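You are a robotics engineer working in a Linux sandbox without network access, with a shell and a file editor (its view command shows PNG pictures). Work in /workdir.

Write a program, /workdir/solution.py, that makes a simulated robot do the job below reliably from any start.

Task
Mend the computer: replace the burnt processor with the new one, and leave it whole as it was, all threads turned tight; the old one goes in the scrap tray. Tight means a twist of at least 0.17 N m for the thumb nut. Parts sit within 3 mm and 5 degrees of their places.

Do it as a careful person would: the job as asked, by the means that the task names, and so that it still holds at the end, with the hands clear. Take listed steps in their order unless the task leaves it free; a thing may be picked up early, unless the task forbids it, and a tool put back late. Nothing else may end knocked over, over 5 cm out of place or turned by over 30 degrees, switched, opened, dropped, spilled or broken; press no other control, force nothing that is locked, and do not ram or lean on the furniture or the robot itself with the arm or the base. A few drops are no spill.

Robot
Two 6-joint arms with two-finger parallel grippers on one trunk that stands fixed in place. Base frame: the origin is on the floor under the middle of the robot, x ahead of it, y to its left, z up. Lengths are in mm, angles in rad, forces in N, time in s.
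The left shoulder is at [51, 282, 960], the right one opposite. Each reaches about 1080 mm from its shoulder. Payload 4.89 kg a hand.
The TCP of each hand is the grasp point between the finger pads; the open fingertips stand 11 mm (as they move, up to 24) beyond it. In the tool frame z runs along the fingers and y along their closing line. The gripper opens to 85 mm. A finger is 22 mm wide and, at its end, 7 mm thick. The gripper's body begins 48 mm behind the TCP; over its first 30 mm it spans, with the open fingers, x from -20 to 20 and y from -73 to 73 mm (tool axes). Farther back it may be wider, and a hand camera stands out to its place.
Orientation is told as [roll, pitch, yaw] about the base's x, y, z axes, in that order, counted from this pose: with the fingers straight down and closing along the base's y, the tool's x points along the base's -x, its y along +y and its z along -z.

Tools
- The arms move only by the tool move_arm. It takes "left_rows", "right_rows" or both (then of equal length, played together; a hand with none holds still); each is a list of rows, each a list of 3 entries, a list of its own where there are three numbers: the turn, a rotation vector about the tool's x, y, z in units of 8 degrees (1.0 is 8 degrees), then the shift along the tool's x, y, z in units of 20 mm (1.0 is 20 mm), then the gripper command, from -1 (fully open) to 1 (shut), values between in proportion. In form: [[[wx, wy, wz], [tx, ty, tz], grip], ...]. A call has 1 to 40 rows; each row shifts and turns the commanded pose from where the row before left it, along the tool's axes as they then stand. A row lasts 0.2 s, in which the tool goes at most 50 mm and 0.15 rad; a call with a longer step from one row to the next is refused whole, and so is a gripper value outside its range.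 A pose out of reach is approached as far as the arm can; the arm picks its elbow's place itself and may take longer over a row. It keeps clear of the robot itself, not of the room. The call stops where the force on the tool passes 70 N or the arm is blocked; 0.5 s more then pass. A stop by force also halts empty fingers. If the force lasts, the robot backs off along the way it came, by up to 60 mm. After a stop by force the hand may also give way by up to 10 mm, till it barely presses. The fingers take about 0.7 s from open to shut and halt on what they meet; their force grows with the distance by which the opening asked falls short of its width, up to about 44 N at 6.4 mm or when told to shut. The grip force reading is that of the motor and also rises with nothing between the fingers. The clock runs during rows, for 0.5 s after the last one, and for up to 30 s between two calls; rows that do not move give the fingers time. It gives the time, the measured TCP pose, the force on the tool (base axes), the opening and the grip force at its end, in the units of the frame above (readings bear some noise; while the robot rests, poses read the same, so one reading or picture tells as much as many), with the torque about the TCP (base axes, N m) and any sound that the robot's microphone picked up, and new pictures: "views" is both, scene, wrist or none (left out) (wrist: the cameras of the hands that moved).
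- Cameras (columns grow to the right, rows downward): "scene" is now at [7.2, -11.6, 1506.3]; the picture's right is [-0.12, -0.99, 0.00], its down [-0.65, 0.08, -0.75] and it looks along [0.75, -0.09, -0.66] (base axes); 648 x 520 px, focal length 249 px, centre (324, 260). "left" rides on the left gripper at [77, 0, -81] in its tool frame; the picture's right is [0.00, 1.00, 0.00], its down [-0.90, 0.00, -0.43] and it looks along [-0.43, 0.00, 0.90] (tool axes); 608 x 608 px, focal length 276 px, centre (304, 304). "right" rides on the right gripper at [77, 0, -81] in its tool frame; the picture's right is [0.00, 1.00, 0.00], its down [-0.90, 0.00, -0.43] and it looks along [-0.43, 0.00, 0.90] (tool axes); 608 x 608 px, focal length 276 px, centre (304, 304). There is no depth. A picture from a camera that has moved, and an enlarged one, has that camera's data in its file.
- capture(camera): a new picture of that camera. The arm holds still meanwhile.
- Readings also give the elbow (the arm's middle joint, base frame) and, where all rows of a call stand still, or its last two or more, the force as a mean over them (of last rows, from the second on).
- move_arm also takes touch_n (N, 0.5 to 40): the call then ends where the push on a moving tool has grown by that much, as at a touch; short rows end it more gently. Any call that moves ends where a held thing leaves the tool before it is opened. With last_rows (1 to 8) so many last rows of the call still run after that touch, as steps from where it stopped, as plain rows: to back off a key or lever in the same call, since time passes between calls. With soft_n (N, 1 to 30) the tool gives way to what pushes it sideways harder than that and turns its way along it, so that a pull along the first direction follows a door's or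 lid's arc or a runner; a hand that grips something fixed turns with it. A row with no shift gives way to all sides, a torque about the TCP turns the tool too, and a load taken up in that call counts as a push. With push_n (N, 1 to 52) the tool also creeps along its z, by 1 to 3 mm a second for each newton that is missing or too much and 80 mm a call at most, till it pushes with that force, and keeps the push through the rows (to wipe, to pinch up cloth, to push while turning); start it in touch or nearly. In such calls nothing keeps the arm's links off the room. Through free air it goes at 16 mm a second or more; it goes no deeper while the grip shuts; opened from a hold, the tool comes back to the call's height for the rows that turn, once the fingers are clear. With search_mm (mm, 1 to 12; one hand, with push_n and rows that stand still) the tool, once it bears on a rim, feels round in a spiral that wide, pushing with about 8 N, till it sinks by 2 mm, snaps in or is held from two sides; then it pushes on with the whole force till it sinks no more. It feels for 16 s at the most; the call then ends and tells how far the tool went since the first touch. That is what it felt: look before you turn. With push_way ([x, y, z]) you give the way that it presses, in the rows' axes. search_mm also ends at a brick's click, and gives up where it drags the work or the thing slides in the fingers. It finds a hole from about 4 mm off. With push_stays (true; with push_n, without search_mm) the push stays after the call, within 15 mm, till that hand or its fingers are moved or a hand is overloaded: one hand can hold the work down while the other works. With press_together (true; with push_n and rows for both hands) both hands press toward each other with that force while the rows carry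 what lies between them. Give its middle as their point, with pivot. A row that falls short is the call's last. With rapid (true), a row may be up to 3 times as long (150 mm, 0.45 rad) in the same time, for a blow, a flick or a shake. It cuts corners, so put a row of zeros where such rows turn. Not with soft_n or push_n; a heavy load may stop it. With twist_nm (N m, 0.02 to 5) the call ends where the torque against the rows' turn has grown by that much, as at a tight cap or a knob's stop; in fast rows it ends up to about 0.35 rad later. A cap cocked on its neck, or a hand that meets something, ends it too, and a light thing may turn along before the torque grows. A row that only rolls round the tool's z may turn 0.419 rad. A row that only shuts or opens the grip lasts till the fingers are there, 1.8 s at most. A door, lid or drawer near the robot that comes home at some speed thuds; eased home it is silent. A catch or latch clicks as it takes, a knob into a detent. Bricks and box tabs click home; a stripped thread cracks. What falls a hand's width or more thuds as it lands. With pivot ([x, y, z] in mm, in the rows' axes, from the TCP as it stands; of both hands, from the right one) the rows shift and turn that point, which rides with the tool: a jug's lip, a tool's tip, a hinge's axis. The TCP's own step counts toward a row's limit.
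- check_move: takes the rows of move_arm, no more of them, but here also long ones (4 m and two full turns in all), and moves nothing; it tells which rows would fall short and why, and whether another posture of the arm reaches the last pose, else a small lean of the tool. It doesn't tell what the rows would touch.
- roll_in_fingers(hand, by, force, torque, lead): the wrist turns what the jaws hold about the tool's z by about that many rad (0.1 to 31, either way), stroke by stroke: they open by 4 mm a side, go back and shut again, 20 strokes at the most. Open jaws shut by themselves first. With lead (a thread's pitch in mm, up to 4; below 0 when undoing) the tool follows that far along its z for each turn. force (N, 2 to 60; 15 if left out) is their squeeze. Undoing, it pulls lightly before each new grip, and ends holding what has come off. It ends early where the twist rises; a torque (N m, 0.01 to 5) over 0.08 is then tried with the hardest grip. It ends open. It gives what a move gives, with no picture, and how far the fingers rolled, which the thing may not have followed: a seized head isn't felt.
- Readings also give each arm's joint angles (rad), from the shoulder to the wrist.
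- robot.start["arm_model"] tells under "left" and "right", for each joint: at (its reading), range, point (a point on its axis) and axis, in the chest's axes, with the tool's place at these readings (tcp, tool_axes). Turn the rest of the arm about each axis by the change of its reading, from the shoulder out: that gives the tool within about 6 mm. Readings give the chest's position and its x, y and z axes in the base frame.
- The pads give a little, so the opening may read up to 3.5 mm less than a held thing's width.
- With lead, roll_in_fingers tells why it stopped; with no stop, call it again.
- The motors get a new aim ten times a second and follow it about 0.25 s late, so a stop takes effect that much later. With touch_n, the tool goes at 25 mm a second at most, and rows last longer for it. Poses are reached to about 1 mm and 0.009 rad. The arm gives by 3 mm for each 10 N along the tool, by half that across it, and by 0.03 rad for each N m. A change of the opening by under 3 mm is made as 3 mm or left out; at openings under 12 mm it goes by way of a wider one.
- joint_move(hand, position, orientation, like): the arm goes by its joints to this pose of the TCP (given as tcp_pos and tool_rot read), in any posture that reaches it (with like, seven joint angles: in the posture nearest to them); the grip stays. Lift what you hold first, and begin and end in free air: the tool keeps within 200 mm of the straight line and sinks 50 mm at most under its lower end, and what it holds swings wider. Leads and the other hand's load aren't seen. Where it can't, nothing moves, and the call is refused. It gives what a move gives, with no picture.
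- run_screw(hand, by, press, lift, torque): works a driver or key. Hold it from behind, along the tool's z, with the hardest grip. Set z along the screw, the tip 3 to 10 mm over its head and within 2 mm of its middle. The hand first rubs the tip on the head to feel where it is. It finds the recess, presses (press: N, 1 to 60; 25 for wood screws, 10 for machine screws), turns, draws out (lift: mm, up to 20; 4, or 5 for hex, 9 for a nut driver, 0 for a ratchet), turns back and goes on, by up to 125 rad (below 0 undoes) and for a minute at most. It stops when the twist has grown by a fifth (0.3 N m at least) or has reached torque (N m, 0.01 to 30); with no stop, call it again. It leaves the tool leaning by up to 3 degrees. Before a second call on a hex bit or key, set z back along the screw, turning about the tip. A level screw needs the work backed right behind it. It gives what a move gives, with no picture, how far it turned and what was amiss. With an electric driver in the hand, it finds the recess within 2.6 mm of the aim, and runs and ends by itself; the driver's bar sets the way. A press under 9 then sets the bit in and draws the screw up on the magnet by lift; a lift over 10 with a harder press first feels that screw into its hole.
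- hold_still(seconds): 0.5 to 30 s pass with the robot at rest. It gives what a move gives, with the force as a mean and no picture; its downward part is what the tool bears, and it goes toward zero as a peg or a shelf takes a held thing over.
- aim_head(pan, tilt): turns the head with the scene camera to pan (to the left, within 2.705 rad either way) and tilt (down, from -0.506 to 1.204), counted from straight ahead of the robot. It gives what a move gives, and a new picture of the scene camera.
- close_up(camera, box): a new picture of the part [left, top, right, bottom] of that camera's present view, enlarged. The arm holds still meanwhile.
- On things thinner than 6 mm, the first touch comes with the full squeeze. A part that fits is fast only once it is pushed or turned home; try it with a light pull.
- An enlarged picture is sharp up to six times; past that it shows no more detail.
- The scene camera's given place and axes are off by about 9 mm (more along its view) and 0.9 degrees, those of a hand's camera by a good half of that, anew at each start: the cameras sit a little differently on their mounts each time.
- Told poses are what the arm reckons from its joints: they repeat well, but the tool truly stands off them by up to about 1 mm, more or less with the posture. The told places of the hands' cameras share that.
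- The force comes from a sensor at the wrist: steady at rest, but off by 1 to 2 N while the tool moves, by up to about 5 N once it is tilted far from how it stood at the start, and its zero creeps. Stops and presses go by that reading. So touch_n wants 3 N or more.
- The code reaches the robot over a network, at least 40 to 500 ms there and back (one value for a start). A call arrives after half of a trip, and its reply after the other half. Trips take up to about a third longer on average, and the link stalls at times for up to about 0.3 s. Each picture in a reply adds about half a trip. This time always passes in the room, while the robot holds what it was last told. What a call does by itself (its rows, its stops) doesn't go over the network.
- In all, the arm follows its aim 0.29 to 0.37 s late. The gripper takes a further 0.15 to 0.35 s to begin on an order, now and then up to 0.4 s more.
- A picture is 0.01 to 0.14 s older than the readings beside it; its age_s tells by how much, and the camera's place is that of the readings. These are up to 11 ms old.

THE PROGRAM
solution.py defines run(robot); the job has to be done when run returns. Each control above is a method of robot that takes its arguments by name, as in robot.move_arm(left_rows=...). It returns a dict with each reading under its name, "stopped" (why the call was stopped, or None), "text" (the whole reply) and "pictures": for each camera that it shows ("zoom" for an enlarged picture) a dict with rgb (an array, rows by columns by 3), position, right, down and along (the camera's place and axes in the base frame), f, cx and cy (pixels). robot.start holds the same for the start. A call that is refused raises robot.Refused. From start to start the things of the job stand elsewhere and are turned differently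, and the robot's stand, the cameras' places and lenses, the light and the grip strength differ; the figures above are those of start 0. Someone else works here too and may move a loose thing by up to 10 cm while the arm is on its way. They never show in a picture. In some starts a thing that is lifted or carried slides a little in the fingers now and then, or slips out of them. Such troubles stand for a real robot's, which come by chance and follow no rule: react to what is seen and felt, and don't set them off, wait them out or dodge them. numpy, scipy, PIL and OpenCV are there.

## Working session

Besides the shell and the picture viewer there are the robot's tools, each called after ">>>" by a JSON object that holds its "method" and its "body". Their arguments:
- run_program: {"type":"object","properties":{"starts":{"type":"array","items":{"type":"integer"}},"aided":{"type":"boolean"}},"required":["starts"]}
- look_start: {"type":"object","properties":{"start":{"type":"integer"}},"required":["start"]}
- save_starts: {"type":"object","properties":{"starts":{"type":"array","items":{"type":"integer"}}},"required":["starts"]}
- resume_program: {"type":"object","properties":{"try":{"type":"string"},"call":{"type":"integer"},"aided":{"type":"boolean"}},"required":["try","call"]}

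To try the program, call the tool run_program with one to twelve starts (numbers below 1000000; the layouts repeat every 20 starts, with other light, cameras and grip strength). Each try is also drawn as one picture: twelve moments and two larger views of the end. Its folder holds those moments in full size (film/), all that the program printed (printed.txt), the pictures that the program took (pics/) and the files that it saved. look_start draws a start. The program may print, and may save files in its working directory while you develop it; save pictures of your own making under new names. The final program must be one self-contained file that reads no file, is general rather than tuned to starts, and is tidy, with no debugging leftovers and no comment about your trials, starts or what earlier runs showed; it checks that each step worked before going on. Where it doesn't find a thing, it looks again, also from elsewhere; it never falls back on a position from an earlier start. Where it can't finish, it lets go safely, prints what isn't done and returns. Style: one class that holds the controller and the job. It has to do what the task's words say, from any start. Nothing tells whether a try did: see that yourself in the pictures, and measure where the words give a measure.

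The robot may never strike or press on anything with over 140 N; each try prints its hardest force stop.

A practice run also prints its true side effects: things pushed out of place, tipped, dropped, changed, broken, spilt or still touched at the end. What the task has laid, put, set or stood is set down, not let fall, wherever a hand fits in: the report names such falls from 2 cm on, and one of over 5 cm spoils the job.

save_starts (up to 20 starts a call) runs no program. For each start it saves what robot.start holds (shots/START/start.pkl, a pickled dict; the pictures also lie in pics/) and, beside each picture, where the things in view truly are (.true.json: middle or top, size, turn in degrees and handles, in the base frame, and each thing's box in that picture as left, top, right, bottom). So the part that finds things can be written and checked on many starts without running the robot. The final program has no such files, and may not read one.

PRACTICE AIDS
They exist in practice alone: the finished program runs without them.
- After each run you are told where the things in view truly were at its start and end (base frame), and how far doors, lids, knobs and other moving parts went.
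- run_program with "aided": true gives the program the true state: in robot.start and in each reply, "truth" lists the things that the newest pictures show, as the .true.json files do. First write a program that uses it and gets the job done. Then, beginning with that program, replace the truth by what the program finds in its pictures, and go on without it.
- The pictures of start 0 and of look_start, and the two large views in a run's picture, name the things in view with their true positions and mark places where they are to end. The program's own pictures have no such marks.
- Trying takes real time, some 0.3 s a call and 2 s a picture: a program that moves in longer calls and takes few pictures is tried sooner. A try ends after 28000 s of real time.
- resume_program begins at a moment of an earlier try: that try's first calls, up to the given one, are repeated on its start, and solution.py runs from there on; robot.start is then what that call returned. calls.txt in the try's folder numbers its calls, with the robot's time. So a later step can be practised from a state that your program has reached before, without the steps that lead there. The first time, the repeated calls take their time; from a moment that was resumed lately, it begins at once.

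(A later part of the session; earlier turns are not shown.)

```bash
cd /workdir && sed -n 420,820p dev/main.py
```

```text
        return np.concatenate(faces + [list(product((-60, -97), (-20, 0, 20), [58]))])

    @staticmethod
    def hull(kind, heights=(0, 1)):
        """Points on the underside and the top of the box round a part."""
        across = (np.linspace(-half, half, 2 + int(half / 4)) for half in kind.size[:2])
        return np.array(list(product(*across, kind.size[2] * np.array(heights))))

    def distances(self, points, *but):
        """For each obstacle and point: the level distance between them, and the height over it."""
        boxes = [(flat(), (0, 0), 0)] + [(pose, CHIP.size[:2], RAILS) for pose in self.stands]
        for thing in self.things:
            if thing.pose is None or any(thing is other for other in (self.load, *but)):
                continue
            if thing is self.board:
                boxes += [(thing.pose @ flat((*at, 0)), half, top) for at, half, top in BOARD_BLOCKS]
            else:
                footing = flat((*thing.pose[:2, 3], 0), yaw_of(thing.pose))
                extent = abs(carried(inv(footing) @ thing.pose, self.hull(thing.kind))).max(0)
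                boxes.append((footing, extent[:2], extent[2]))
        outside = np.array([abs(carried(inv(pose), points)[..., :2]) - half for pose, half, _ in boxes])
        return (norm(np.maximum(outside, 0), axis=-1) + np.minimum(outside.max(-1), 0),
                np.array([points[..., 2] - top for _, _, top in boxes]))

    def crowding(self, pose, thing):
        """How many obstacles the hand, open for the thing, comes near; those it meets count more."""
        points = carried(pose, self.hand_points(2 * thing.kind.size[0] + SPREAD))
        level, over = self.distances(points, thing)
        gaps = np.maximum(level, 3 * (over + 4)).min(1)
        sunk = max(-4 - points[:, 2].min(), 0) / 3
        return np.interp(gaps, (-6, -1, 1, 6), (4, 3, 1, 0)).sum() + sunk

    def lift_needed(self, poses, floor):
        """How much higher each pose has to be for the hand and its load to pass over everything."""
        points = self.hand_points(self.gap())
        if self.load:
            points = np.r_[points, carried(self.hold, self.hull(self.load.kind))]
        points = np.array([carried(pose, points) for pose in poses])
        level, over = self.distances(points)
        lack = np.where(level < 20, 12 - over, 0).max((0, 2))
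        return np.maximum(np.maximum(lack, floor - points[..., 2].min(1)), 0)

    def travel(self, goal):
        """Rise, pass over what lies between and come down to the goal; gives whether it got there."""
        self.anchor()
        path = self.between(self.aimed(), goal, 28)
        far = norm((goal - path[0])[:2, 3]) > 25 or norm(lean_of(goal) - lean_of(path[0])) > 0.5
        own = np.array([pose[2, 3] for pose in path])
        heights = own + self.lift_needed(path, 45 if far else 0)
        heights = np.minimum(np.maximum.accumulate(heights), np.maximum.accumulate(heights[::-1])[::-1])
        index = np.arange(len(path))
        heights = (heights - 22 * abs(index[:, None] - index)).max(1)
        path = [raised(pose, lift) for pose, lift in zip(path, heights - own)]
        stop = heights[0] - own[0] > 1 and self.line(path[0], 20)
        stop = stop or self.follow(path[1:])
        if not stop and heights[-1] - own[-1] > 1:
            stop = self.line(goal, 5, touch_n=6)
        return not stop

    def withdraw(self):
        self.travel(self.base[self.hand] @ flat((540, 430 * SIDES[self.hand], 1030)))

    def use(self, hand):
        if hand != self.hand:
            self.withdraw()
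            self.hand = hand

    # ---------------------------------------------------------------- seeing

    @staticmethod
    def view_of(picture):
        axes = np.column_stack([picture[key] for key in ('right', 'down', 'along')])
        return SimpleNamespace(rgb=np.asarray(picture['rgb'], np.float32), f=picture['f'],
                               centre=np.array([picture['cx'], picture['cy']], float),
                               pose=frame(picture['position'], Rotation.from_matrix(axes).as_rotvec()))

    def placed(self, picture):
        """The view in a picture by the hand in use, with the camera's pose in the mat's frame."""
        view, (before, after) = self.view_of(picture), self.sight[self.hand]
        view.told, view.pose = view.pose, before @ view.pose @ after
        return view

    def capture(self):
        return self.placed(self.robot.capture(camera=self.hand)['pictures'][self.hand])

    def close_up(self, kind, pose, margin):
        """An enlarged picture, by the hand in use, of the place where a part should be."""
        lens = self.lens[self.hand]
        lens.pose = self.where() @ self.mount[self.hand]
        corners = list(product(*((-h - margin, h + margin) for h in kind.size[:2]), (0, kind.size[2])))
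        spots = self.pixels(lens, carried(pose, corners))
        width = min(lens.rgb.shape[:2])
        side = int(np.clip(np.ptp(spots, axis=0).max(), width / 6, width))
        left, top = np.clip((spots.min(0) + spots.max(0) - side) / 2, 0, width - side).astype(int).tolist()
        reply = self.robot.close_up(camera=self.hand, box=[left, top, left + side, top + side])
        return self.placed(reply['pictures']['zoom'])

    @staticmethod
    def pixels(view, points):
        local = (points - view.pose[:3, 3]) @ view.pose[:3, :3]
        return view.centre + view.f * local[..., :2] / np.maximum(local[..., 2:], 1.0)

    @staticmethod
    def on_plane(view, pixels, z):
        rays = np.c_[(pixels - view.centre) / view.f, np.ones(len(pixels))] @ view.pose[:3, :3].T
        return view.pose[:3, 3] + rays * (z - view.pose[2, 3]) / np.minimum(rays[:, 2:], -1e-3)

    @staticmethod
    def sample(view, pixels):
        where = (pixels.reshape(len(pixels), -1, 2) - 0.5).astype(np.float32)
        values = cv2.remap(view.rgb, where, None, cv2.INTER_LINEAR, borderMode=cv2.BORDER_REPLICATE)
        return values.reshape(pixels.shape[:-1] + (3,))

    @staticmethod
    def is_blue(rgb):
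        red, green, blue = np.moveaxis(rgb, -1, 0)
        return (blue - red > 0.2 * blue) & (blue > 1.1 * green) & (blue > 50)

    @staticmethod
    def peaks(profiles, steps):
        """Where along each profile it is highest, between its samples, and how high it is there."""
        inner = profiles[:, 1:-1]
        summits = np.where((inner >= profiles[:, :-2]) & (inner > profiles[:, 2:]), inner, 0)
        index, rows = summits.argmax(1), np.arange(len(profiles))
        before, top, after = (profiles[rows, index + k] for k in range(3))
        shift = np.clip(0.5 * (before - after) / (before - 2 * top + after - 1e-9), -1, 1)
        return steps[index + 1] + shift * (steps[1] - steps[0]), summits[rows, index]

    def tint(self, view, pose, points):
        return np.median(self.sample(view, self.pixels(view, carried(pose, points))), axis=0) + 1

    @staticmethod
    def outline(view, kind, pose):
        """The points of the edges that the camera sees, and their directions, in the part's frame."""
        to_eye = carried(inv(pose), view.pose[:3, 3]) - kind.edges[:, 0]
        along, one, other = np.einsum('nij,nj->in', kind.edges[:, 1:], to_eye) / norm(to_eye, axis=1)
        seen = (one * other < 0) | (np.minimum(one, other) > 1.1)
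        seen &= abs(along) < (0.9 if kind.name == 'chip' else 0.75)
        seen[0] |= not seen.any()
        return kind.edges[seen, 0], kind.edges[seen, 1]

    def match(self, view, kind, variants, span, cell):
        """Slide each pose variant over a level square. Gives (score, pose) pairs, best first."""
        eye, top = view.pose[:3, 3], np.median(kind.edges[kind.edges[:, 2, 2] > -1, 0, 2])
        plane = np.median([pose[2, 3] for pose in variants]) + top
        drawings = []
        for pose in variants:
            points, ways = self.outline(view, kind, pose)
            some = slice(None, None, 1 + len(points) // 160)
            ends = (self.on_plane(view, self.pixels(view, carried(pose, p[some])), plane)[:, :2]
                    for p in (points, points + ways))
            drawings.append(tuple(ends))
        steps = int(span / cell)
        drawn = np.concatenate([points for points, _ in drawings])
        corner = drawn.min(0) - (steps + 1) * cell
        count = ((drawn.max(0) - corner) / cell).astype(int) + steps + 3
        x, y = corner[:, None, None] + np.indices(count) * cell
        blur = 0.4 * cell * view.f / (eye[2] - plane)
        smooth = SimpleNamespace(rgb=cv2.GaussianBlur(view.rgb, (0, 0), blur))
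        image = self.sample(smooth, self.pixels(view, np.dstack([x, y, 0 * x + plane])))
        dx, dy = (cv2.Sobel(image, -1, *order) / 8 for order in ((0, 1), (1, 0)))
        xx, yy, xy = (cv2.GaussianBlur((a * b).sum(2), (0, 0), 0.8)
                      for a, b in ((dx, dx), (dy, dy), (dx, dy)))
        angles = np.arange(16, dtype=np.float32)[:, None, None] * np.float32(np.pi / 8)
        fits = ((yy - xx) * np.cos(angles) - 2 * xy * np.sin(angles)) / (xx + yy + 80)
        windows = sliding_window_view(fits, (2 * steps + 1,) * 2, axis=(1, 2))
        found = []
        for pose, (points, ahead) in zip(variants, drawings):
            row, column = np.round((points - corner) / cell).astype(int).T - steps
            way = np.round(np.arctan2(*(ahead - points).T[::-1]) * 16 / np.pi).astype(int) % 16
            scores = windows[way, row, column].mean(0)
            for _ in range(2):
                peak = np.array(np.unravel_index(scores.argmax(), scores.shape))
                shift = (peak - steps) * cell * (eye[2] - pose[2, 3] - top) / (eye[2] - plane)
                found.append((scores.max(), flat((*shift, 0)) @ pose))
                scores[tuple(map(slice, np.maximum(peak - 8, 0), peak + 9))] = 0
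        return sorted(found, key=first, reverse=True)

    def trace(self, view, kind, pose, reach):
        """Look for each edge point up to reach mm across its edge."""
        points, ways = self.outline(view, kind, pose)
        spots = self.pixels(view, carried(pose, points))
        along = self.pixels(view, carried(pose, points + ways)) - spots
        along /= norm(along, axis=1, keepdims=True) + 1e-9
        across = along[:, ::-1] * (1, -1)
        scale = view.f / np.clip(norm(carried(pose, points).mean(0) - view.pose[:3, 3]), 40, 1000)
        sharpness = max(1.0, 0.16 * scale)
        steps = np.arange(-1, 1.001, 0.5 / (reach * scale + 3)) * (reach * scale + 3)
        strip = (spots[:, None, None] + across[:, None, None] * steps[:, None, None]
                 + along[:, None, None] * np.linspace(-0.6, 0.6, 5)[:, None] * scale)
        slope = gaussian_filter1d(self.sample(view, strip).mean(2), 2 * sharpness, 1, order=1)
        contrast = norm(slope, axis=2) * 5 * sharpness
        nearness = np.exp(-0.5 * (steps / (reach * scale)) ** 2)
        offset, strength = self.peaks(np.sqrt(contrast) * nearness, steps)
        inside = ((spots > 6) & (spots < np.array(view.rgb.shape[1::-1]) - 6)).all(1)
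        good = inside & (strength ** 2 > 12)
        return SimpleNamespace(view=view, points=points[good], across=across[good] / scale,
                               spots=(spots + across * offset[:, None])[good], slack=max(0.35, 0.5 / scale),
                               tried=max(inside.sum(), 0.6 * len(points), 30))

    def misses(self, trace, pose):
        spots = self.pixels(trace.view, carried(pose, trace.points))
        return ((spots - trace.spots) * trace.across).sum(1)

    def fit(self, views, kind, pose, free=LEVEL_AXES, reaches=(2.0, 1.0, 0.6)):
        """Adjust the free axes of the pose (x, y, z and the turns about them) to the edges seen.

        Gives the pose and, for the worst view, the share of the edges that lie where it says.
        """
        free = [axis for axis in free if axis != 5 or kind.period]
        units = np.array([1, 1, 1, 0.02, 0.02, 0.02])

        def moved(values):
            change = np.zeros(6)
            change[free] = values
            return pose @ frame(*np.split(change * units, 2))

        def errors(values):
            trial = moved(values)
            return np.concatenate([self.misses(trace, trial) for trace in traces] + [0.02 * values])

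        for reach in reaches:
            traces = [self.trace(view, kind, pose, reach) for view in views]
            pose = moved(least_squares(errors, np.zeros(len(free)), loss='cauchy',
                                       f_scale=reach / 4, max_nfev=15).x)
        return pose, min((abs(self.misses(t, pose)) < t.slack).sum() / t.tried for t in traces)

    def judged(self, views, kind, pose):
        """A sighting with the support of its worst view, each view being allowed a small shift."""
        fits = [self.fit([view], kind, pose, (0, 1), (1.0, 0.6)) for view in views]
        support = min(share * (norm((own - pose)[:3, 3]) < 1.4) for own, share in fits)
        return sighting(kind, pose, support, views)

    def refine(self, views, kind, pose):
        """Fit a pose: flat and on a known level, unless the views clearly show it otherwise."""
        upright = flat(pose[:3, 3], yaw_of(pose))
        if kind in (BOARD, SOCKET):
            return self.judged(views, kind, self.fit(views, kind, raised(upright, -pose[2, 3]))[0])
        floating = self.fit(views, kind, upright, UPRIGHT_AXES)[0]
        leaning = self.fit(views, kind, pose, ALL_AXES)[0]
        poses = [floating] + [leaning] * int(norm(lean_of(leaning)) > 0.06)
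        for start, slack in ((floating, 1.5),) if len(views) > 1 else ((floating, 3.0), (upright, 3.0)):
            step = min(kind.levels - start[2, 3], key=abs)
            if abs(step) < slack:
                poses.append(self.fit(views, kind, raised(start, step))[0])
        return likeliest(self.judged(views, kind, pose) for pose in poses)[0]

    def ranged(self, seen, view):
        """The pose on a sighting's line of sight that a second view bears out best."""
        def agreement(pose):
            trace = self.trace(view, seen.kind, pose, 1.0)
            return (abs(self.misses(trace, pose)) < 0.7).sum() / trace.tried

        if seen.odds == seen.support:
            return seen.pose
        ray = (seen.views[0].pose - seen.pose)[:3, 3]
        return max((flat(ray * rise / ray[2]) @ seen.pose for rise in np.arange(-12, 13, 1.5)), key=agreement)

    def turned_to_mark(self, view, kind, pose):
        """The pose, turned by quarters till the yellow mark is where it belongs; None if unclear."""
        turned = [pose @ flat(yaw=quarters * np.pi / 2) for quarters in range(4)]
        tints = np.array([self.tint(view, option, MARKS[kind.name]) for option in turned])
        yellowness = (tints[:, :2].min(1) - tints[:, 2]) / tints.max(1)
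        return turned[yellowness.argmax()] if np.diff(np.sort(yellowness))[-1] > 0.2 else None

    def has_colours(self, thing, view, kind, pose):
        def tint(rows):
            return self.tint(view, body, np.array(rows)[:, 0])

        body = pose @ kind.body
        eye = carried(inv(body), view.pose[:3, 3])
        facing = eye[2] / norm(eye)
        if kind.name == 'chip':
            border, lid, middle = (tint(oblong(half, half, z * (facing > 0), corner=0.4 * half))
                                   for half, z in ((18.2, 2), (14, 6), (3, 6)))
            if facing < 0:
                face = self.sample(view, self.pixels(view, carried(body, 0.9 * self.hull(CHIP, [0]))))
                alike = np.ptp(np.log(np.percentile(face.sum(1) + 3, (8, 92)))) < 0.7
            elif thing is self.new:
                alike = lid[0] > 1.3 * border[0] and np.ptp(lid) < 0.35 * lid.max()
            else:
                alike = lid.sum() > max(1.2 * border.sum(), middle.sum())
            red, green, blue = border
            coloured = green > red if thing is self.new else red > green and 1.14 * red + blue > 2 * green
            return alike and coloured and abs(facing) > 0.25
        if kind.name == 'fan':
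            z = np.interp(facing, (-0.2, 0.2), (0, 12))
            hub, casing = tint(ring(5, z)), tint(ring(24.3, z))
            return (np.ptp(casing) < 0.3 * casing.max() + 15
                    and (abs(facing) < 0.2 or (hub.sum() > 1.15 * casing.sum()) == (facing > 0)))
        if kind.name == 'bar':
            red, green, _ = tint(oblong(4, 28, 6) if facing > 0.5 else oblong(0.5, 28, 3.5))
            return red > 1.28 * green
        if kind.name == 'nut':
            steel = tint(ring(8, 14.7) if facing > 0.5 else ring(9.5, 4.7) if facing < -0.5 else ring(5, 9.7))
            return np.ptp(steel) < 0.5 * steel.max()
        if kind.name == 'cooler':
            red, green, _ = tint(oblong(20, 20, 12) + oblong(10, 10, 18))
            return red > 1.17 * green
        if kind is TRAY:
            red, green, blue = tint(oblong(41, 48.5, 22, corner=12))
            return min(red, green) > 1.08 * blue and red > 0.85 * green
        return True

    def may_be(self, thing, seen):
        return (-15 < seen.pose[2, 3] < STUD_TOP + 15 and not self.is_other(thing, seen.kind, seen.pose)
                and not (thing.fallen and len(seen.views) > 1 and self.is_absurd(thing, seen))
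                and all(self.has_colours(thing, view, seen.kind, seen.pose) for view in seen.views))

    def is_other(self, thing, kind, pose):
        """Whether the thing's twin is known to be at this pose."""
        return any(other is not thing and other.kinds[0] is thing.kinds[0] and other.pose is not None
                   and norm((middle_of(other.kind, other.pose) - middle_of(kind, pose)) * (1, 1, 0.3)) < 8
                   for other in self.things)

    def is_absurd(self, thing, seen):
        """Whether the thing would hang in the air, or be half inside of something solid, if it lay so."""
        points = carried(seen.pose, self.hull(seen.kind))
        return (min(points[:, 2].min(), np.maximum(*self.distances(points, thing)).min()) > 12
                or (np.maximum(*self.distances(points, thing, self.tray)) < -4).mean(1).max() > 0.45)

    @staticmethod
    def flattest(thing, body):
        """Of the shapes and poses that tell how the thing's body lies, those that lean least."""
        turns = np.arange(0, 2 * np.pi - 0.01, thing.kinds[0].period or np.pi / 36)
        return max(((kind, body @ flat(yaw=turn) @ inv(kind.body)) for kind in thing.kinds for turn in turns),
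                   key=lambda option: option[1][2, 2].round(6))

    def candidates(self, thing, view, kind, guess, heights, span, cell, leans=(0,)):
        """The likeliest poses round a guess, at any turn and at these heights and leans."""
        count = max(1, int(kind.period * norm(kind.size[:2]) / (2.2 * cell))) | 1
        yaws = yaw_of(guess) + kind.period * (np.arange(count) - count // 2) / count
        tips = [frame(turn=(*(lean * way), 0)) for lean in leans for way in circle(8 if lean else 1)]
        turned = [flat(yaw=yaw) @ tip for yaw in yaws for tip in tips]
        eye = (view.pose - guess)[:3, 3]
        turned = [pose for pose in turned if pose[:3, 2] @ eye > 0.55 * norm(eye)] or turned
        variants = [flat((*guess[:2, 3], z)) @ pose for z in heights for pose in turned]
        poses = []
        for score, pose in self.match(view, kind, variants, span, cell):
            alike = sum(norm((pose - other)[:2, 3]) < 10 for other in poses)
            if score > 0.3 and len(poses) < 4 and alike < 3 and not self.is_other(thing, kind, pose):
                poses.append(pose)
        return poses

    def best_fit(self, thing, view, kind, poses):
        """The best sighting, in a list, that the view bears out from one of these poses."""
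        found = []
        for pose in poses:
            if norm(lean_of(pose)) > 0.1:
                pose = self.fit([view], kind, pose, ALL_AXES, (4.0, 2.0))[0]
            elif pose[2, 3] not in kind.levels:
                pose = self.fit([view], kind, pose, UPRIGHT_AXES, (2.0, 1.2))[0]
            seen = self.refine([view], kind, pose)
            if seen.support > 0.6 and self.may_be(thing, seen):
                found.append(seen)
                if seen.odds > 0.8:
                    break
        return likeliest(found)[:1]

    def recognise(self, thing, view, guess):
        """The ways in which the thing may lie near the guess in a close view."""
        anywhere = np.arange(-7, STUD_TOP + 10, 12) if thing in self.parts else [0]
        stages = [[(guess.kind, [guess.pose[2, 3]], 14, 1.2 if thing is self.board else 0.7)],
                  [(thing.kind, anywhere, 32, 1.2)]]
        if thing.fallen:
            stages = [stages[0] + [(kind, (0, CIRCUIT_BOARD), 40, 1.0) for kind in thing.kinds],
                      [(kind, anywhere, 40, 1.2) for kind in thing.kinds],
                      [(kind, anywhere[1::2], 40, 1.5, (0.3, 0.6)) for kind in thing.kinds]]
            steep = {'chip': (0.9, 1.2), 'cooler': (0.9,)}.get(thing.kind.name)
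            if steep:
                stages.append([(kind, anywhere[1:6:2], 40, 1.5, steep) for kind in thing.kinds])
        found = []
        for searches in stages:
            for kind, *search in searches:
                poses = self.candidates(thing, view, kind, guess.pose, *search)
                found += self.best_fit(thing, view, kind, poses)
            if any(seen.odds > 0.74 for seen in found):
                break
        for seen in found:
            if thing is self.new and seen.kind is CHIP:
                seen.pose = self.turned_to_mark(view, CHIP, seen.pose)
        return [seen for seen in found if seen.pose is not None]

    def vantage(self, point, distance, earlier=()):
        """Bring a hand camera to look down on a point, from another side than earlier views did."""
        def bearing(camera):
            return (camera[:3, 3] - point) / norm(camera[:3, 3] - point)

        options = []
        for hand in [self.hand] if self.load else SIDES:
            toward = carried(self.base[hand], (60, 420 * SIDES[hand], 0))[:2] - point[:2]
            axis = np.array([-toward[1], toward[0], 0]) / norm(toward)
            stand_off = flat((77 - (0.12 if self.load else 0.28) * distance, 0, distance - 81))
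            poses = [frame(point, lean * axis) @ flat(yaw=yaw) @ stand_off
                     for lean in (0, 0.2, 0.4, 0.6) for yaw in np.arange(8) * np.pi / 4]
            for pose, lift in zip(poses, self.lift_needed(poses, 70)):
                pose = raised(pose, lift)
                reach, winding = self.posture(hand, pose)
                parallax = min([0.4] + [norm(bearing(pose @ self.mount[hand]) - bearing(view.pose))
                                        for view in earlier])
                if reach > 5 and abs(winding) < WRIST_RANGE - 0.3:
```

```bash
cd /workdir && sed -n 820,1220p dev/main.py
```

```text
                if reach > 5 and abs(winding) < WRIST_RANGE - 0.3:
                    options.append((60 * norm(lean_of(pose)) + 5 * abs(np.sin(2 * yaw_of(pose)))
                                    + self.effort(hand, pose) - 0.3 * min(reach, 70) - 120 * parallax,
                                    hand, pose))
        if not options:
            return False
        _, hand, pose = min(options, key=first)
        self.use(hand)
        self.travel(pose)
        return True

    def confirm(self, thing, sightings, least):
        """Note how the thing lies, if one of these sightings has enough support; gives whether so."""
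        for seen in likeliest(sightings)[:1]:
            if seen.support > least:
                thing.kind, thing.pose = self.flattest(thing, seen.pose @ seen.kind.body)
                thing.views = seen.views[-2:]
                thing.fallen &= thing.kind is not thing.kinds[0] or seen.odds < seen.support
                return True
        return False

    def is_still_there(self, thing):
        """Take a last look. Less of the outline will do if it has failed to show before."""
        seen = self.refine(thing.views + [self.close_up(thing.kind, thing.pose, 6)], thing.kind, thing.pose)
        there = self.confirm(thing, [seen], max(0.5 - 0.07 * thing.unseen, 0.3))
        thing.unseen = 0 if there else thing.unseen + 1
        return there

    def inspect(self, thing, guess, looks=1):
        """Look closely at where the thing should be, till views from two sides agree on its pose."""
        taken, found = [], []
        while len(taken) < (5 if found else looks):
            middle = (25, -10, 16) if thing is self.board else (0, 0, guess.kind.size[2])
            if not self.vantage(carried(guess.pose, middle), 260 if thing is self.board else 180, taken):
                break
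            view = self.close_up(guess.kind, guess.pose, 45 if thing.fallen else 10 if found else 26)
            latest = self.recognise(thing, view, guess)
            pairs = [self.refine([seen.views[0], other], seen.kind, self.ranged(seen, other))
                     for seen, other in [*product(found, [view]), *product(latest, taken[-1:])]]
            pairs = [seen for seen in pairs if self.may_be(thing, seen)]
            if self.confirm(thing, pairs, 0.66 if thing.fallen else 0.6):
                return True
            taken.append(view)
            found = likeliest(found + latest)[:6]
            guess = found[0] if found else guess
        return False

    def sightings(self, thing, view, yaw, leans):
        """Where and how in a wide picture the thing may lie."""
        middle = self.on_plane(view, view.centre[None] - (0, 0.35 * view.f), 0)[0]
        for kind, offset in product(thing.kinds if thing.fallen else [thing.kind],
                                    product((-100, 0, 100), repeat=2)):
            guess = flat(middle + (*offset, 0), yaw)
            low = thing not in self.parts or not self.is_on_board(guess, 60)
            heights = (0,) if low else (0, 22, 45, 70)
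            for pose in self.candidates(thing, view, kind, guess, heights, 54, 1.5, leans)[:2]:
                free = ALL_AXES if any(leans) else LEVEL_AXES if low else UPRIGHT_AXES
                seen = sighting(kind, *self.fit([view], kind, pose, free, (2.5, 1.5)), [view])
                if self.may_be(thing, seen):
                    yield seen

    def search(self, thing, views, yaw=0.0, leans=(0,)):
        """Look over wide pictures for the thing, and closely at what may be it, the likeliest first."""
        found, tried = [], []
        for count, view in enumerate(views):
            found += self.sightings(thing, view, yaw, leans)
            for seen in likeliest(found):
                if (seen.odds > max(0.85 - 0.04 * count, 0.5)
                        and all(norm((seen.pose - other)[:2, 3]) > 8 for other in tried)):
                    tried.append(seen.pose)
                    if self.inspect(thing, seen):
                        return True
        return False

    def locate(self, thing):
        """Find the thing where it was last or may have fallen, or else anywhere on and round the mat."""
        last = np.eye(4) if thing.pose is None else thing.pose
        if self.search(thing, self.overviews) if thing.pose is None else self.inspect(thing, thing, 2):
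            return
        print('Looking for the %s.' % thing.name)
        if any(self.inspect(thing, sighting(thing.kind, pose), 2)
               for pose in thing.trail if norm((pose - last)[:2, 3]) > 20):
            return
        stations = [last[:2, 3]] + sorted(product((-150, 0, 150), range(-300, 301, 150)),
                                          key=lambda station: norm(station - last[:2, 3]))
        for distance, leans in ((290, (0,)), (220, (0,)), (220, (0.5,)))[:3 if thing in self.parts else 2]:
            views = (self.capture() for station in stations if self.vantage(np.r_[station, 0.0], distance))
            if self.search(thing, views, yaw_of(last), leans):
                return
            thing.fallen = thing in self.parts
        raise RuntimeError('the %s is nowhere to be seen' % thing.name)

    def is_on_board(self, pose, margin=0):
        return (self.board.pose is not None
                and abs(carried(inv(self.board.pose), pose[:3, 3])[:2] - (25, -10)).max() < 95 + margin)

    # ---------------------------------------------------------------- calibrating

    def blue_patches(self, view):
        """The pixels of the blue patches in a view, the largest first."""
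        blue = self.is_blue(cv2.GaussianBlur(view.rgb, (0, 0), 1)).astype(np.uint8)
        _, labels, stats, _ = cv2.connectedComponentsWithStats(blue)
        return [np.argwhere(labels == label)[:, ::-1] + 0.5
                for label in 1 + np.argsort(-stats[1:, cv2.CC_STAT_AREA])[:8]]

    def as_mat(self, view, patch, tolerance):
        """The pose in the base frame of a patch that has the mat's shape, or None."""
        eye = view.pose[:3, 3]
        points = self.on_plane(view, patch, eye[2] - 750)
        middle, sides, angle = cv2.minAreaRect(points[:, :2].astype(np.float32))
        scales = 2 * MAT / np.maximum(np.sort(sides), 1)
        if abs(scales[0] / scales[1] - 1) > tolerance or not 0.7 < scales[1] < 1.4:
            return None
        yaw = wrapped(np.radians(angle) + np.pi / 2 * (sides[0] > sides[1]), np.pi)
        return flat(eye + (np.r_[middle, eye[2] - 750] - eye) * scales[1], yaw)

    def find_mat(self):
        for pan, tilt in ((0, 0.75), (0.3, 0.65), (-0.3, 0.65), (0, 0.95), (0, 0.5)):
            wide = self.view_of(self.robot.aim_head(pan=pan, tilt=tilt)['pictures']['scene'])
            for patch in self.blue_patches(wide):
                if self.as_mat(wide, patch, 0.25) is None:
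                    continue
                box = np.clip([patch.min(0) - 10, patch.max(0) + 10], 0, wide.rgb.shape[1::-1])
                reply = self.robot.close_up(camera='scene', box=box.astype(int).ravel().tolist())
                close = self.view_of(reply['pictures']['zoom'])
                for part in self.blue_patches(close)[:1]:
                    mat = self.as_mat(close, part, 0.1)
                    if mat is not None:
                        return mat
        raise RuntimeError('the work mat is nowhere to be seen')

    def fix_on_grid(self, view):
        """Set the view's pose by the lines printed on the mat; gives whether they were clear."""
        xs, ys = (np.arange(12.5 - half, half, 12.5) for half in (150, 275))
        lines = np.array([(x, y, 1, 0) for x in xs for y in ys if y % GRID and not x % GRID]
                         + [(x, y, 0, 1) for y in ys for x in xs if x % GRID and not y % GRID])
        points, normals = (np.c_[pair, np.zeros(len(lines))] for pair in (lines[:, :2], lines[:, 2:]))
        start = view.pose

        def errors(change):
            view.pose = start @ frame(change[:3], change[3:] / 200)
            misses = ((self.on_plane(view, spots, 0) - points[seen]) * normals[seen]).sum(1)
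            return misses * 200 / norm(points[seen] - start[:3, 3], axis=1)

        for reach in (18, 8, 3, 2):
            steps = np.arange(-reach - 3, reach + 3.01, 0.25)
            strips = self.pixels(view, points[:, None, None] + normals[:, None, None] * steps[:, None, None]
                                 + normals[:, None, None, (1, 0, 2)] * np.arange(-5, 6)[:, None])
            colours = self.sample(view, strips)
            brightness = np.log(colours.mean(2)[..., :2].sum(-1) + 5)
            ridges = -gaussian_filter1d(brightness, 3, 1, order=2, mode='nearest')
            offsets, strength = self.peaks(ridges[:, 12:-12], steps[12:-12])
            seen = ((self.is_blue(colours).mean((1, 2)) > 0.97)
                    & ((strips > 0) & (strips < view.rgb.shape[1::-1])).all((1, 2, 3)))
            if seen.sum() < 40:
                return False
            seen &= strength > 0.5 * np.median(strength[seen])
            spots = self.pixels(view, (points + normals * offsets[:, None])[seen])
            change = np.zeros(6)
            for scale in (reach / 3, reach / 10):
                change = least_squares(errors, change, loss='cauchy', f_scale=scale).x
            misses = errors(change)
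            start = view.pose
        return np.percentile(abs(misses), 70) < 0.2

    @staticmethod
    def linked(told, views, before, after):
        """The fixed poses, near these, that turn told poses into those of the views; and the miss."""
        def adjusted(change):
            return (frame(change[:3], change[3:6] / 200) @ before,
                    after @ frame(change[6:9], change[9:] / 200))

        def errors(change):
            head, tail = adjusted(change)
            misses = [twist_of(inv(view.pose @ ahead) @ head @ pose @ tail @ ahead)
                      for pose, view in zip(told, views)]
            return np.r_[(np.array(misses) * (1, 1, 1, 150, 150, 150)).ravel(),
                         change[:6] / 400, change[6:] / 100]

        ahead = flat((0, 0, 200))
        best = least_squares(errors, np.zeros(12), loss='soft_l1', f_scale=0.3)
        return adjusted(best.x), np.percentile(abs(best.fun), 80)

    def calibrate(self, hand):
        """Learn from the mat's grid where this arm stands and how its camera sits on the hand.

        Gives the pictures taken for it.
        """
        self.use(hand)
        side, nominal, told, views = SIDES[hand], self.mount[hand], [], []
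        self.sight[hand] = self.base[hand], np.eye(4)
        self.travel(flat((-40, 150 * side, 190)))
        view = self.capture()
        for patch in self.blue_patches(view)[:1]:
            points = self.on_plane(view, patch, 0)[:, :2] * (-1, side)
            excess = (np.percentile(points, 99.9, axis=0) - MAT) * (-1, side)
            self.base[hand] = flat((*-excess, 0)) @ self.base[hand]
        rough = self.base[hand]
        self.sight[hand] = rough, np.eye(4)
        for (x, y, z), (roll, pitch), yaw in STANCES:
            pose = frame((x, y * side, z), (roll * side, pitch, 0)) @ flat(yaw=yaw * side)
            if self.spare(hand, raised(pose, -40)) > 0 and self.travel(pose):
                view = self.capture()
                if self.fix_on_grid(view):
                    told, views = told + [self.told(hand)], views + [view]
                    (self.base[hand], self.mount[hand]), _ = self.linked(told, views, rough, nominal)
                    self.sight[hand], miss = self.linked([v.told for v in views], views, rough, np.eye(4))
        if len(views) < 4 or miss > 0.8:
            raise RuntimeError('the %s camera could not be calibrated on the mat' % hand)
        return views

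    # ---------------------------------------------------------------- handling

    def place_of(self, thing):
        """Where a part belongs. The fan goes by the cooler, which has some play on the studs."""
        cooler, fan = self.stack[:2]
        if thing is fan and self.is_seated(cooler):
            return cooler.pose @ inv(cooler.home) @ fan.home
        return self.seat @ thing.home

    def is_seated(self, thing, tolerance=1.5):
        """Whether a part was last seen in its place in the computer; tolerance is for its height."""
        pose = inv(self.seat @ thing.home) @ thing.pose
        return (thing.kind is thing.kinds[0] and norm(pose[:2, 3]) < 2.4
                and (thing.kind is NUT or abs(yaw_of(pose)) < 0.065)
                and abs(carried(pose, self.hull(thing.kind, [0]))[:, 2]).max() < tolerance)

    def is_on_stud(self, thing):
        x, y, z = carried(inv(self.seat), thing.pose[:3, 3])
        return thing.kind is NUT and np.hypot(x, abs(y) - STUD) < 2.4 and NUT.level - 3 < z < STUD_TOP - 1.8

    def grasp(self, kind, yaw, tilt, inset=0.0):
        """The hand's pose in a part's frame; tilt is its turn about the closing line."""
        return (flat((0, inset, kind.tip + 11 * abs(np.sin(tilt))), yaw) @ frame(turn=(0, tilt, 0))
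                @ flat((0, 0, self.fingertips(2 * kind.size[0]))))

    def grasps(self, thing):
        """The grasps to carry a thing by, as it lies."""
        kind, seated = thing.kind, self.is_seated(thing, 8)
        yaws = np.arange(4) * np.pi / 2
        if not kind.period:
            yaws = np.arange(12) * np.pi / 6
        elif seated or kind.size[0] != kind.size[1]:
            yaws = yaws[1::2]
        steps = 0 if seated else min(4 + int(norm(lean_of(thing.pose)) / 0.2), 8)
        grasps = [self.grasp(kind, *angles) for angles in product(yaws, 0.15 * np.arange(-steps, steps + 1))]
        return [grasp for grasp in grasps if norm(lean_of(thing.pose @ grasp)) < 0.7]

    def rated(self, thing, pose, grasps):
        """The grasps on a thing at this pose that a hand reaches: (cost, hand, grasp), best first."""
        options = []
        for grasp, hand in product(grasps, SIDES):
            holding = pose @ grasp
            spare = self.spare(hand, holding)
            if spare > 0:
                misses = sum((abs(holding[:3, 1] @ tried[:3, 1]) > 0.95)
                             + (used == hand) * (holding[:3, 0] @ tried[:3, 0] > 0.99)
                             for used, tried in thing.missed)
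                cost = (75 * (norm(lean_of(grasp)) + norm(lean_of(holding))) + self.effort(hand, holding)
                        + 50 * self.crowding(holding, thing) + self.strain(spare) + 25 * misses)
                options.append((cost, hand, grasp))
        return sorted(options, key=first)

    def turning_grasps(self, kind):
        return [self.grasp(kind, side * np.pi / 2, 0) for side in (-1, 1)] if kind.inset is None else [
            self.grasp(kind, np.pi / 2, STEEP, kind.inset)]

    def turning_cost(self, thing, pose):
        """How awkward it is to take hold of a fallen thing at this pose so as to turn it over."""
        return min([300] + [cost - 150 * norm(lean_of(grasp))
                            for cost, _, grasp in self.rated(thing, pose, self.turning_grasps(thing.kind))])

    def best_goal(self, thing, hand, hold, goals):
        """Of (cost, pose) goals for a thing held so, the best that the hand reaches, or None."""
        options = []
        for cost, goal in goals:
            pose = goal @ inv(hold)
            spare = self.spare(hand, pose)
            if spare > 0:
                options.append((cost + 2 * abs(self.posture(hand, pose)[1]) + self.strain(spare), goal))
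        options = [(cost + 50 * self.crowding(goal @ inv(hold), thing), goal)
                   for cost, goal in sorted(options, key=first)[:10]]
        return min(options, key=first, default=None)

    def plan(self, thing, goals, grasps):
        """The hand and grasp that serve best to bring the thing to one of the goals, or None."""
        options = []
        for cost, hand, grasp in self.rated(thing, thing.pose, grasps)[:24]:
            goal = self.best_goal(thing, hand, inv(grasp), goals)
            if goal is not None:
                options.append((cost + goal[0], hand, grasp))
        return min(options, key=first)[1:] if options else None

    def plan_fitting(self, part):
        """Plan to put a part in its place, by an upright grasp that closes across the studs' line."""
        yaws = np.arange(8) * np.pi / 4 if part.kind is NUT else [0]
        grasps = [grasp for grasp in self.grasps(part)
                  if grasp[2, 2] > 0.999 and (part.kind is NUT or abs((part.home @ grasp)[0, 1]) > 0.9)
                  and self.crowding(part.pose @ grasp, part) < 2.5]
        return self.plan(part, [(0, self.place_of(part) @ flat(yaw=yaw)) for yaw in yaws], grasps)

    def free_spots(self, thing):
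        """Places on the mat with room round them, near the computer and in reach, with their costs.

        The best one for the cooler is kept free for it. Nuts, which roll, keep off the table's edge.
        """
        kind, yaw, cooler = thing.kind, yaw_of(self.seat), self.stack[0]
        margin = SimpleNamespace(size=kind.size + (14, 14 if kind.size[1] < 22 else 6, 0))
        if kind is not thing.kinds[0]:
            margin.size[:2] = margin.size[:2].max()
        poses = [flat((x, y, 0), yaw) for x in range(-130, 131, 15) for y in range(-245, 246, 15)]
        points = np.array([carried(pose, self.hull(margin, [0])) for pose in poses])
        middles = points.mean(1)
        level, over = self.distances(points, thing)
        rooms = np.min([(level - 0.35 * np.maximum(-over, kind.size[2])).min((0, 2)),
                        (MAT - abs(points[..., :2])).min((1, 2)) + 12,
                        norm(points - self.stands[0][:3, 3], axis=2).min(1) - 60], axis=0)
        if thing is not cooler and self.is_seated(cooler):
            kept = min(self.free_spots(cooler), key=first)[1]
            outside = abs(carried(inv(kept), points)) - COOLER.size - 20
            rooms = np.minimum(rooms, outside[..., :2].max(2).min(1))
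        costs = (0.12 * norm(middles - self.seat[:3, 3], axis=1) + 0.004 * kind.size[2] * middles[:, 0]
                 + 0.5 * (kind.name == 'nut') * np.maximum(-80 - middles[:, 0], 0)
                 - 5 * np.minimum(rooms, 6 if kind is thing.kinds[0] else 25))
        roomy, spots = rooms > min(-5, rooms.max() - 6), []
        for side in (-1, 1):
            for k in [k for k in np.argsort(costs) if roomy[k] and middles[k, 1] * side > 0][:16:2]:
                spares = [self.spare(hand, raised(poses[k], 30)) for hand in SIDES]
                spots.append((costs[k] - 5 * (min(spares) > 10) + 20 * (max(spares) < 10), poses[k]))
        return spots

    def free_places(self, thing):
        """Goals on the mat; for a thing that has fallen over, such as suit turning it up again."""
        kind, spots = thing.kind, self.free_spots(thing)
        if kind is not thing.kinds[0]:
            return [(cost + self.turning_cost(thing, pose @ flat(yaw=turn)), pose @ flat(yaw=turn))
                    for cost, pose in spots for turn in np.arange(8) * np.pi / 4]
        turns = (0, np.pi) + (np.pi / 2, -np.pi / 2) * int(kind.size[0] == kind.size[1])
        return [(cost + 20 * abs(turn), pose @ flat(yaw=turn)) for cost, pose in spots for turn in turns]

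    def righting_places(self, thing):
        """Goals on the mat at which a fallen thing is turned toward upright."""
        turned = frame(turn=thing.kind.righting)
        corners = carried(turned, self.hull(thing.kind))
        turned[:3, 3] = -np.r_[corners.mean(0)[:2], corners[:, 2].min()]
        return [(cost, pose @ flat(yaw=turn) @ turned)
                for cost, pose in self.free_spots(thing) for turn in np.arange(8) * np.pi / 4]

    def tray_places(self):
        """Goals in the tray; the farther off it stands, the more the hand has to lean."""
        return [(100 * abs(lean) + 10 * abs(np.cos(yaw)),
                 self.tray.pose @ flat((0, 0, TRAY_FLOOR + 20 * abs(np.sin(lean))), yaw)
                 @ frame(turn=(lean, 0, 0)))
                for yaw in np.arange(4) * np.pi / 2 for lean in np.linspace(-0.6, 0.6, 13)]

    def grip(self, thing, hand, grasp, winding=None):
        """Close the fingers on the thing after a last look at it; gives whether they have it."""
        kind = thing.kind
        width = 2 * kind.size[0]

        def grasping():
            pose = thing.pose @ grasp
            return pose if winding is None else self.wound(hand, pose, winding)

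        self.use(hand)
        self.opening[hand] = width + SPREAD
        if self.travel(raised(grasping(), kind.size[2] - kind.tip + 14)):
            if not self.is_still_there(thing) or thing.kind is not kind:
                return False
            self.line_up(grasping())
            if self.lower(grasping()) < 2.5:
                self.fingers(0)
                if abs(self.gap() - width) < 2:
                    self.load, self.hold = thing, inv(self.where()) @ thing.pose
                    self.hold[1, 3], thing.missed, thing.trail = 0, [], []
                    return True
                self.fingers(width + SPREAD)
        thing.missed.append((hand, grasping()))
        return False

    def release(self):
        thing, self.load = self.load, None
        thing.pose = self.where() @ self.hold
        self.fingers(2 * thing.kind.size[0] + SPREAD)

    def pick(self, thing, hand, grasp):
        """Take the thing up, off its thread or out of its guides; gives whether it is held."""
        threaded = self.is_on_stud(thing)
        if not self.grip(thing, hand, grasp, -WRIST_RANGE if threaded else None):
            return False
        stuck = threaded and not self.unscrew()
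        if not stuck:
            guided = self.is_on_board(thing.pose)
            height = max(thing.kind.level + thing.kind.entry - thing.pose[2, 3], 0) * guided + 6
            stuck = self.line(raised(self.aimed(), height), 4, touch_n=PULL)
        if stuck and self.load:
            self.release()
        return self.load is not None

    def check_hold(self):
        """See how the load sits in the fingers now, as it may have slid or tipped in them."""
```

```bash
cd /workdir && sed -n 1220,1600p dev/main.py
```

```text
        """See how the load sits in the fingers now, as it may have slid or tipped in them."""
        def odds(option):
            hold, support = option
            tipped = norm((hold - self.hold)[:3, 2]) > 0.01
            return support - abs(hold - self.hold)[:3, 3] @ (0.05, 0.1, 0.01) - 0.12 * tipped

        kind = self.load.kind
        view = self.close_up(kind, self.where() @ self.hold, 10)
        view.pose = self.mount[self.hand]
        pad = flat((0, 0, 6 - self.fingertips(self.gap())))
        slid = [pad @ frame((0, 0, drop), (0, pitch, 0)) @ inv(pad) @ self.hold
                for drop in np.arange(-12, 3, 2.0) for pitch in np.arange(-0.6, 0.61, 0.06)]
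        starts = [self.hold] + [hold for _, hold in self.match(view, kind, slid, 12, 0.6)[:3]]
        hold, support = max((self.fit([view], kind, start, free) for start in starts
                             for free in (LEVEL_AXES, UPRIGHT_AXES, ALL_AXES)), key=odds)
        if support > 0.5:
            self.hold = hold

    def hover(self, goal, height):
        """Bring the load over a goal and see how it is held; gives whether it got there."""
        for _ in range(4):
            before = self.hold
            arrived = self.travel(raised(goal, height) @ inv(before))
            if self.load is None:
                break
            if arrived:
                self.check_hold()
                if abs(twist_of(inv(before) @ self.hold) * (1, 1, 1, 40, 40, 40)).max() < 2:
                    return True
        return False

    def touch_down(self, goal):
        """Lower the load till it bears; gives how far over the goal that is."""
        pose, force = goal @ inv(self.hold), 7.0 if self.load.kind.name == 'cooler' else 4.5
        self.line_up(pose)
        return self.lower(raised(pose, -4), force) - 4 if self.load else np.inf

    def put_aside(self, places=None):
        """Set the load down on a free place of the mat; gives False if it was lost on the way."""
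        thing, places = self.load, places or self.free_places
        goals = places(thing)
        for slack in (4.5, 4.5, 12, 25):
            choice = self.best_goal(thing, self.hand, self.hold, goals)
            if choice is None:
                break
            goal = choice[1]
            down = self.hover(goal, 17) and self.touch_down(goal) < slack - min(thing.kind.tip, 0)
            if self.load is None:
                return False
            if down:
                self.release()
                return True
            goals = [option for option in goals if norm((option[1] - goal)[:2, 3]) > 30]
            goals = goals or places(thing)
        raise RuntimeError('there is no free place for the %s' % thing.name)

    def feel_in(self, goal):
        """Feel round with a load that bears on the rim of its place; gives the height left."""
        self.play([self.row()] * 2, push_n=5, search_mm=2.5)
        self.aim[self.hand] = self.told(self.hand)
        return (self.where() @ self.hold - goal)[2, 3]

    def insert(self):
        """Lower the load into its place in the computer; gives whether it got there."""
        thing = self.load
        kind = thing.kind
        depth = 7.5 if kind is NUT else 3.0 if kind is CHIP else 1.8
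        narrow = kind in (NUT, CHIP)
        for attempt in range(3):
            if attempt == 1:
                self.follow_board()
            goal = self.place_of(thing)
            if kind is NUT:
                goal = goal @ flat(yaw=WRIST_RANGE - self.posture(self.hand, goal @ inv(self.hold))[1])
            if self.load is None or not self.hover(goal, kind.entry + 10):
                break
            if norm(lean_of(self.hold)) > (0.08 if narrow else 0.3) or narrow and abs(self.hold[0, 3]) > 1.5:
                break
            left = self.touch_down(goal)
            if self.load and depth <= left < kind.entry + 2:
                left = self.feel_in(goal)
            if self.load is None:
                break
            if -2.5 < left < depth:
                return True
            self.line(raised(self.aimed(), kind.entry + 10 - left), 4, touch_n=2 * PULL)
        return False

    # ---------------------------------------------------------------- threads

    def comes_free(self):
        """Pull lightly at the nut in the fingers; gives whether it follows."""
        start = self.aimed()
        stop = self.line(raised(start, 5), 1.3, touch_n=6)
        if stop:
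            self.line(start)
        return not stop

    def regrip(self, winding, rise):
        """Let go of the nut, wind the wrist back and take hold of it again."""
        nut, depth = self.load, self.hold[2, 3]
        self.release()
        self.line(raised(self.aimed(), rise))
        self.wind(winding)
        self.load, self.hold = nut, flat((0, 0, depth))
        self.fingers(0)

    def unscrew(self):
        """Turn the nut in the fingers off its stud, stroke by stroke; gives whether it came off."""
        for _ in range(12):
            self.wind(WRIST_RANGE)
            if self.load and (self.where() @ self.hold)[2, 3] > NUT.level + 3.5 and self.comes_free():
                return True
            if self.load:
                self.regrip(-WRIST_RANGE, PITCH * WRIST_RANGE / np.pi)
            if self.load is None:
                break
        return False

    def run_down(self):
        """Turn the nut in the fingers down its stud till it bears, and let go of it."""
        engaged = False
        for _ in range(12):
            if not engaged:
                self.line(raised(self.aimed(), -1.2))
            if self.load is None or self.wind(-WRIST_RANGE, twist_nm=0.1):
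                break
            if not engaged and self.comes_free():
                self.wind(WRIST_RANGE)
                self.lower(raised(self.aimed(), -8))
            elif self.load:
                self.regrip(WRIST_RANGE, -PITCH * WRIST_RANGE / np.pi * engaged)
                engaged = True
        if self.load:
            self.release()

    def twist_tight(self):
        """Turn the nut in the fingers on in small steps; gives the highest twist that it bore."""
        def torque():
            return self.state[self.hand + '_wrist_torque'][2]

        self.release()
        self.state = self.robot.hold_still(seconds=0.5)
        zero, twist, highest = torque(), 0.0, 0.0
        self.fingers(0)
        for _ in range(45):
            self.roll(-0.06)
            twist, before = torque() - zero, twist
            highest = max(highest, (twist + before) / 2)
            if highest >= TWIST:
                break
        self.fingers(2 * NUT.size[0] + SPREAD)
        return highest

    # ---------------------------------------------------------------- the job

    def survey(self):
        for self.hand in SIDES:
            self.withdraw()
        self.base = dict.fromkeys(SIDES, inv(self.find_mat()))
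        self.overviews = [view for pair in zip(self.calibrate('right'), self.calibrate('left'))
                          for view in pair]
        self.locate(self.board)
        self.seat = self.board.pose
        for part, y in zip(self.parts, (0, 0, 0, 0, 0, STUD, -STUD)):
            part.home = flat((0, y, part.kind.level))
            if part is not self.new:
                part.pose = self.seat @ part.home
        self.locate(self.new)
        self.stands.append(self.new.pose)
        self.locate(self.tray)

    def follow_board(self):
        """Look whether the mainboard still lies where it did, and take the seat along if not."""
        before = self.board.pose
        self.locate(self.board)
        motion = self.board.pose @ inv(before)
        if norm((motion @ self.seat - self.seat)[:2, 3]) > 1.0 or abs(yaw_of(motion)) > 0.015:
            for part in self.parts:
                if self.is_seated(part, 60):
                    part.pose = motion @ part.pose
            self.seat = motion @ self.seat
        else:
            self.board.pose = before

    def check_on(self, part):
        """Locate a part, and the board too if the part has left it. Make room where grips have failed."""
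        expected = self.is_seated(part, 60)
        self.locate(part)
        if expected and not self.is_seated(part):
            self.follow_board()
            self.locate(part)
        if part.missed and len(part.missed) % 2 == 0 and not self.is_seated(part, 8):
            neighbours = self.neighbours(part)
            for other in neighbours:
                self.locate(other)
                self.shift_aside(other)
            if len(part.missed) > 2 or not neighbours:
                self.drag(part)
            self.locate(part)

    def neighbours(self, part):
        """The parked parts that leave no room for a finger beside this one."""
        def footprint(thing):
            return carried(thing.pose, self.hull(thing.kind))[:, :2]

        return [other for other in self.parts if other is not part and self.is_parked(other)
                and cdist(footprint(part), footprint(other)).min() < 20]

    def drag(self, part):
        """Draw a part that the fingers cannot get round toward the open, with their tips on its top."""
        def room(shift):
            gaps = np.maximum(*self.distances(points + shift, part)).min(1)
            costs = [cost for cost, _, _ in self.rated(part, flat(shift) @ part.pose, self.grasps(part))]
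            return np.minimum(gaps, 20).sum() - 0.1 * norm(points.mean(0) + shift) - 0.2 * min([300] + costs)

        points = carried(part.pose, self.hull(part.kind))
        top = flat((*points.mean(0)[:2], points[:, 2].max() + self.fingertips(0)))
        options = self.rated(part, top, [flat(yaw=yaw) for yaw in np.arange(8) * np.pi / 4])
        if not options:
            raise RuntimeError('the %s is out of reach' % part.name)
        _, hand, turn = options[0]
        shift = max(np.c_[25 * circle(12), np.zeros(12)], key=room)
        self.use(hand)
        self.fingers(0)
        if self.travel(raised(top @ turn, 14)):
            self.lower(raised(top @ turn, -np.ptp(points[:, 2])))
            self.line(flat(shift) @ self.aimed(), 2, push_n=7, touch_n=15)
        self.aim[hand] = self.told(hand)
        self.line(raised(self.aimed(), 30))
        self.fingers(85)
        part.fallen = True

    def shift_aside(self, part):
        plan = self.plan(part, self.free_places(part), self.grasps(part))
        if plan is None:
            self.drag(part)
        return plan and self.pick(part, *plan) and self.put_aside()

    def turn_up(self, part):
        """Turn a fallen part a step toward upright, or first lay it where the hand has room for that."""
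        kind = part.kind
        alike = [part.pose @ flat(yaw=yaw) for yaw in np.arange(0, 6.2, kind.period or np.pi / 12)]
        part.pose = min(alike, key=lambda pose: self.turning_cost(part, pose))
        plan = (self.is_parked(part) and self.turning_cost(part, part.pose) < 45
                and self.plan(part, self.righting_places(part), self.turning_grasps(kind)))
        if not plan:
            self.shift_aside(part)
        elif self.pick(part, *plan) and self.put_aside(self.righting_places):
            part.kind, part.pose = self.flattest(part, part.pose @ kind.body)

    def is_parked(self, part):
        """Whether a part lies flat on the mat, clear of the computer and the tray."""
        return (abs(carried(part.pose, self.hull(part.kind, [0]))[:, 2]).max() < 2.5
                and not self.is_on_board(part.pose, part.kind.size[:2].min())
                and norm((part.pose - self.tray.pose)[:2, 3]) > TRAY.size[1])

    def take_off(self, part):
        for _ in range(TRIES):
            self.check_on(part)
            if self.is_parked(part) or self.shift_aside(part):
                return
        raise RuntimeError('the %s could not be taken off' % part.name)

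    def scrap(self):
        chip = self.burnt
        for _ in range(TRIES):
            self.locate(self.tray)
            self.check_on(chip)
            place = carried(inv(self.tray.pose), chip.pose[:3, 3])
            if (abs(place[:2]) < TRAY.size[:2] - 15).all() and place[2] < TRAY_FLOOR + 6:
                return
            plan = self.plan(chip, self.tray_places(), self.grasps(chip))
            if plan is None:
                self.shift_aside(chip)
            elif self.pick(chip, *plan):
                self.into_tray()
        raise RuntimeError('the burnt processor could not be put in the tray')

    def into_tray(self):
        chip, tray = self.load, self.tray
        for attempt in range(3):
            if attempt and self.load:
                self.locate(tray)
            choice = self.load and self.best_goal(chip, self.hand, self.hold, self.tray_places())
            if (choice and self.hover(choice[1], TRAY.size[2] + 12) and self.is_still_there(tray)
                    and self.touch_down(choice[1]) < 10 and self.load):
                self.release()
        if self.load:
            self.put_aside()

    def read_socket(self):
        """Take the exact seat from the empty socket, and the processor's turn from its yellow mark."""
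        socket = item('socket', SOCKET)
        for _ in range(3):
            for view in socket.views if self.inspect(socket, sighting(SOCKET, self.seat), 2) else ():
                marked = self.turned_to_mark(view, SOCKET, socket.pose)
                if marked is not None:
                    self.seat = socket.pose
                    self.new.home = raised(inv(self.seat) @ marked, CHIP.level)
                    return
            self.follow_board()
        raise RuntimeError('the socket and its yellow mark could not be made out')

    def fit_in(self, part):
        resumed = False
        for _ in range(TRIES):
            self.check_on(part)
            if self.is_seated(part):
                return
            plan = part.kind is part.kinds[0] and self.plan_fitting(part)
            if part.kind is not part.kinds[0]:
                self.turn_up(part)
            elif plan and part.kind is NUT and self.is_seated(part, NUT.entry - 2) and not resumed:
                resumed = self.grip(part, *plan, WRIST_RANGE)
                if resumed:
                    self.run_down()
            elif plan is None or part.missed or norm(lean_of(part.pose)) > 0.1:
                self.shift_aside(part)
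            elif self.pick(part, *plan):
                if not self.insert():
                    if self.load:
                        self.put_aside()
                elif part.kind is NUT:
                    self.run_down()
                else:
                    self.release()
        raise RuntimeError('the %s could not be put in its place' % part.name)

    def tighten(self, nut):
        bears = True
        for _ in range(TRIES):
            self.fit_in(nut)
            plan = self.plan_fitting(nut)
            if plan and self.grip(nut, *plan, 2.2 if bears else WRIST_RANGE):
                if not bears:
                    self.run_down()
                elif self.twist_tight() > 1.25 * TIGHT:
                    return
                bears = not bears
        raise RuntimeError('the %s could not be turned tight' % nut.name)

    def clear(self):
        """Set down what is still held, and take the hand away."""
        try:
            if self.load:
                self.put_aside()
        except (RuntimeError, self.robot.Refused):
            if self.load:
                self.lower(raised(self.aimed(), -(self.where() @ self.hold)[2, 3] - 12))
            if self.load:
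                self.release()
        self.withdraw()

    def steps(self):
        return ([('find the computer, the new processor and the tray', self.survey, ())]
                + [('take off the ' + part.name, self.take_off, (part,)) for part in self.stack[::-1]]
                + [('scrap the burnt processor', self.scrap, ()),
                   ('read the mark of the socket', self.read_socket, ()),
                   ('fit the new processor', self.fit_in, (self.new,))]
                + [('put back the ' + part.name, self.fit_in, (part,)) for part in self.stack]
                + [('tighten the ' + nut.name, self.tighten, (nut,)) for nut in self.nuts]
                + [('see that the burnt processor is still in the tray', self.scrap, ())])

    def run(self):
        steps = self.steps()
        try:
            while steps:
                _, action, arguments = steps[0]
                action(*arguments)
                print('Done:', steps.pop(0)[0])
        except Exception as trouble:
            print('Stopped:', trouble)
            print('Not done:', '; '.join(step[0] for step in steps))
        self.clear()


def run(robot):
    Job(robot).run()
```

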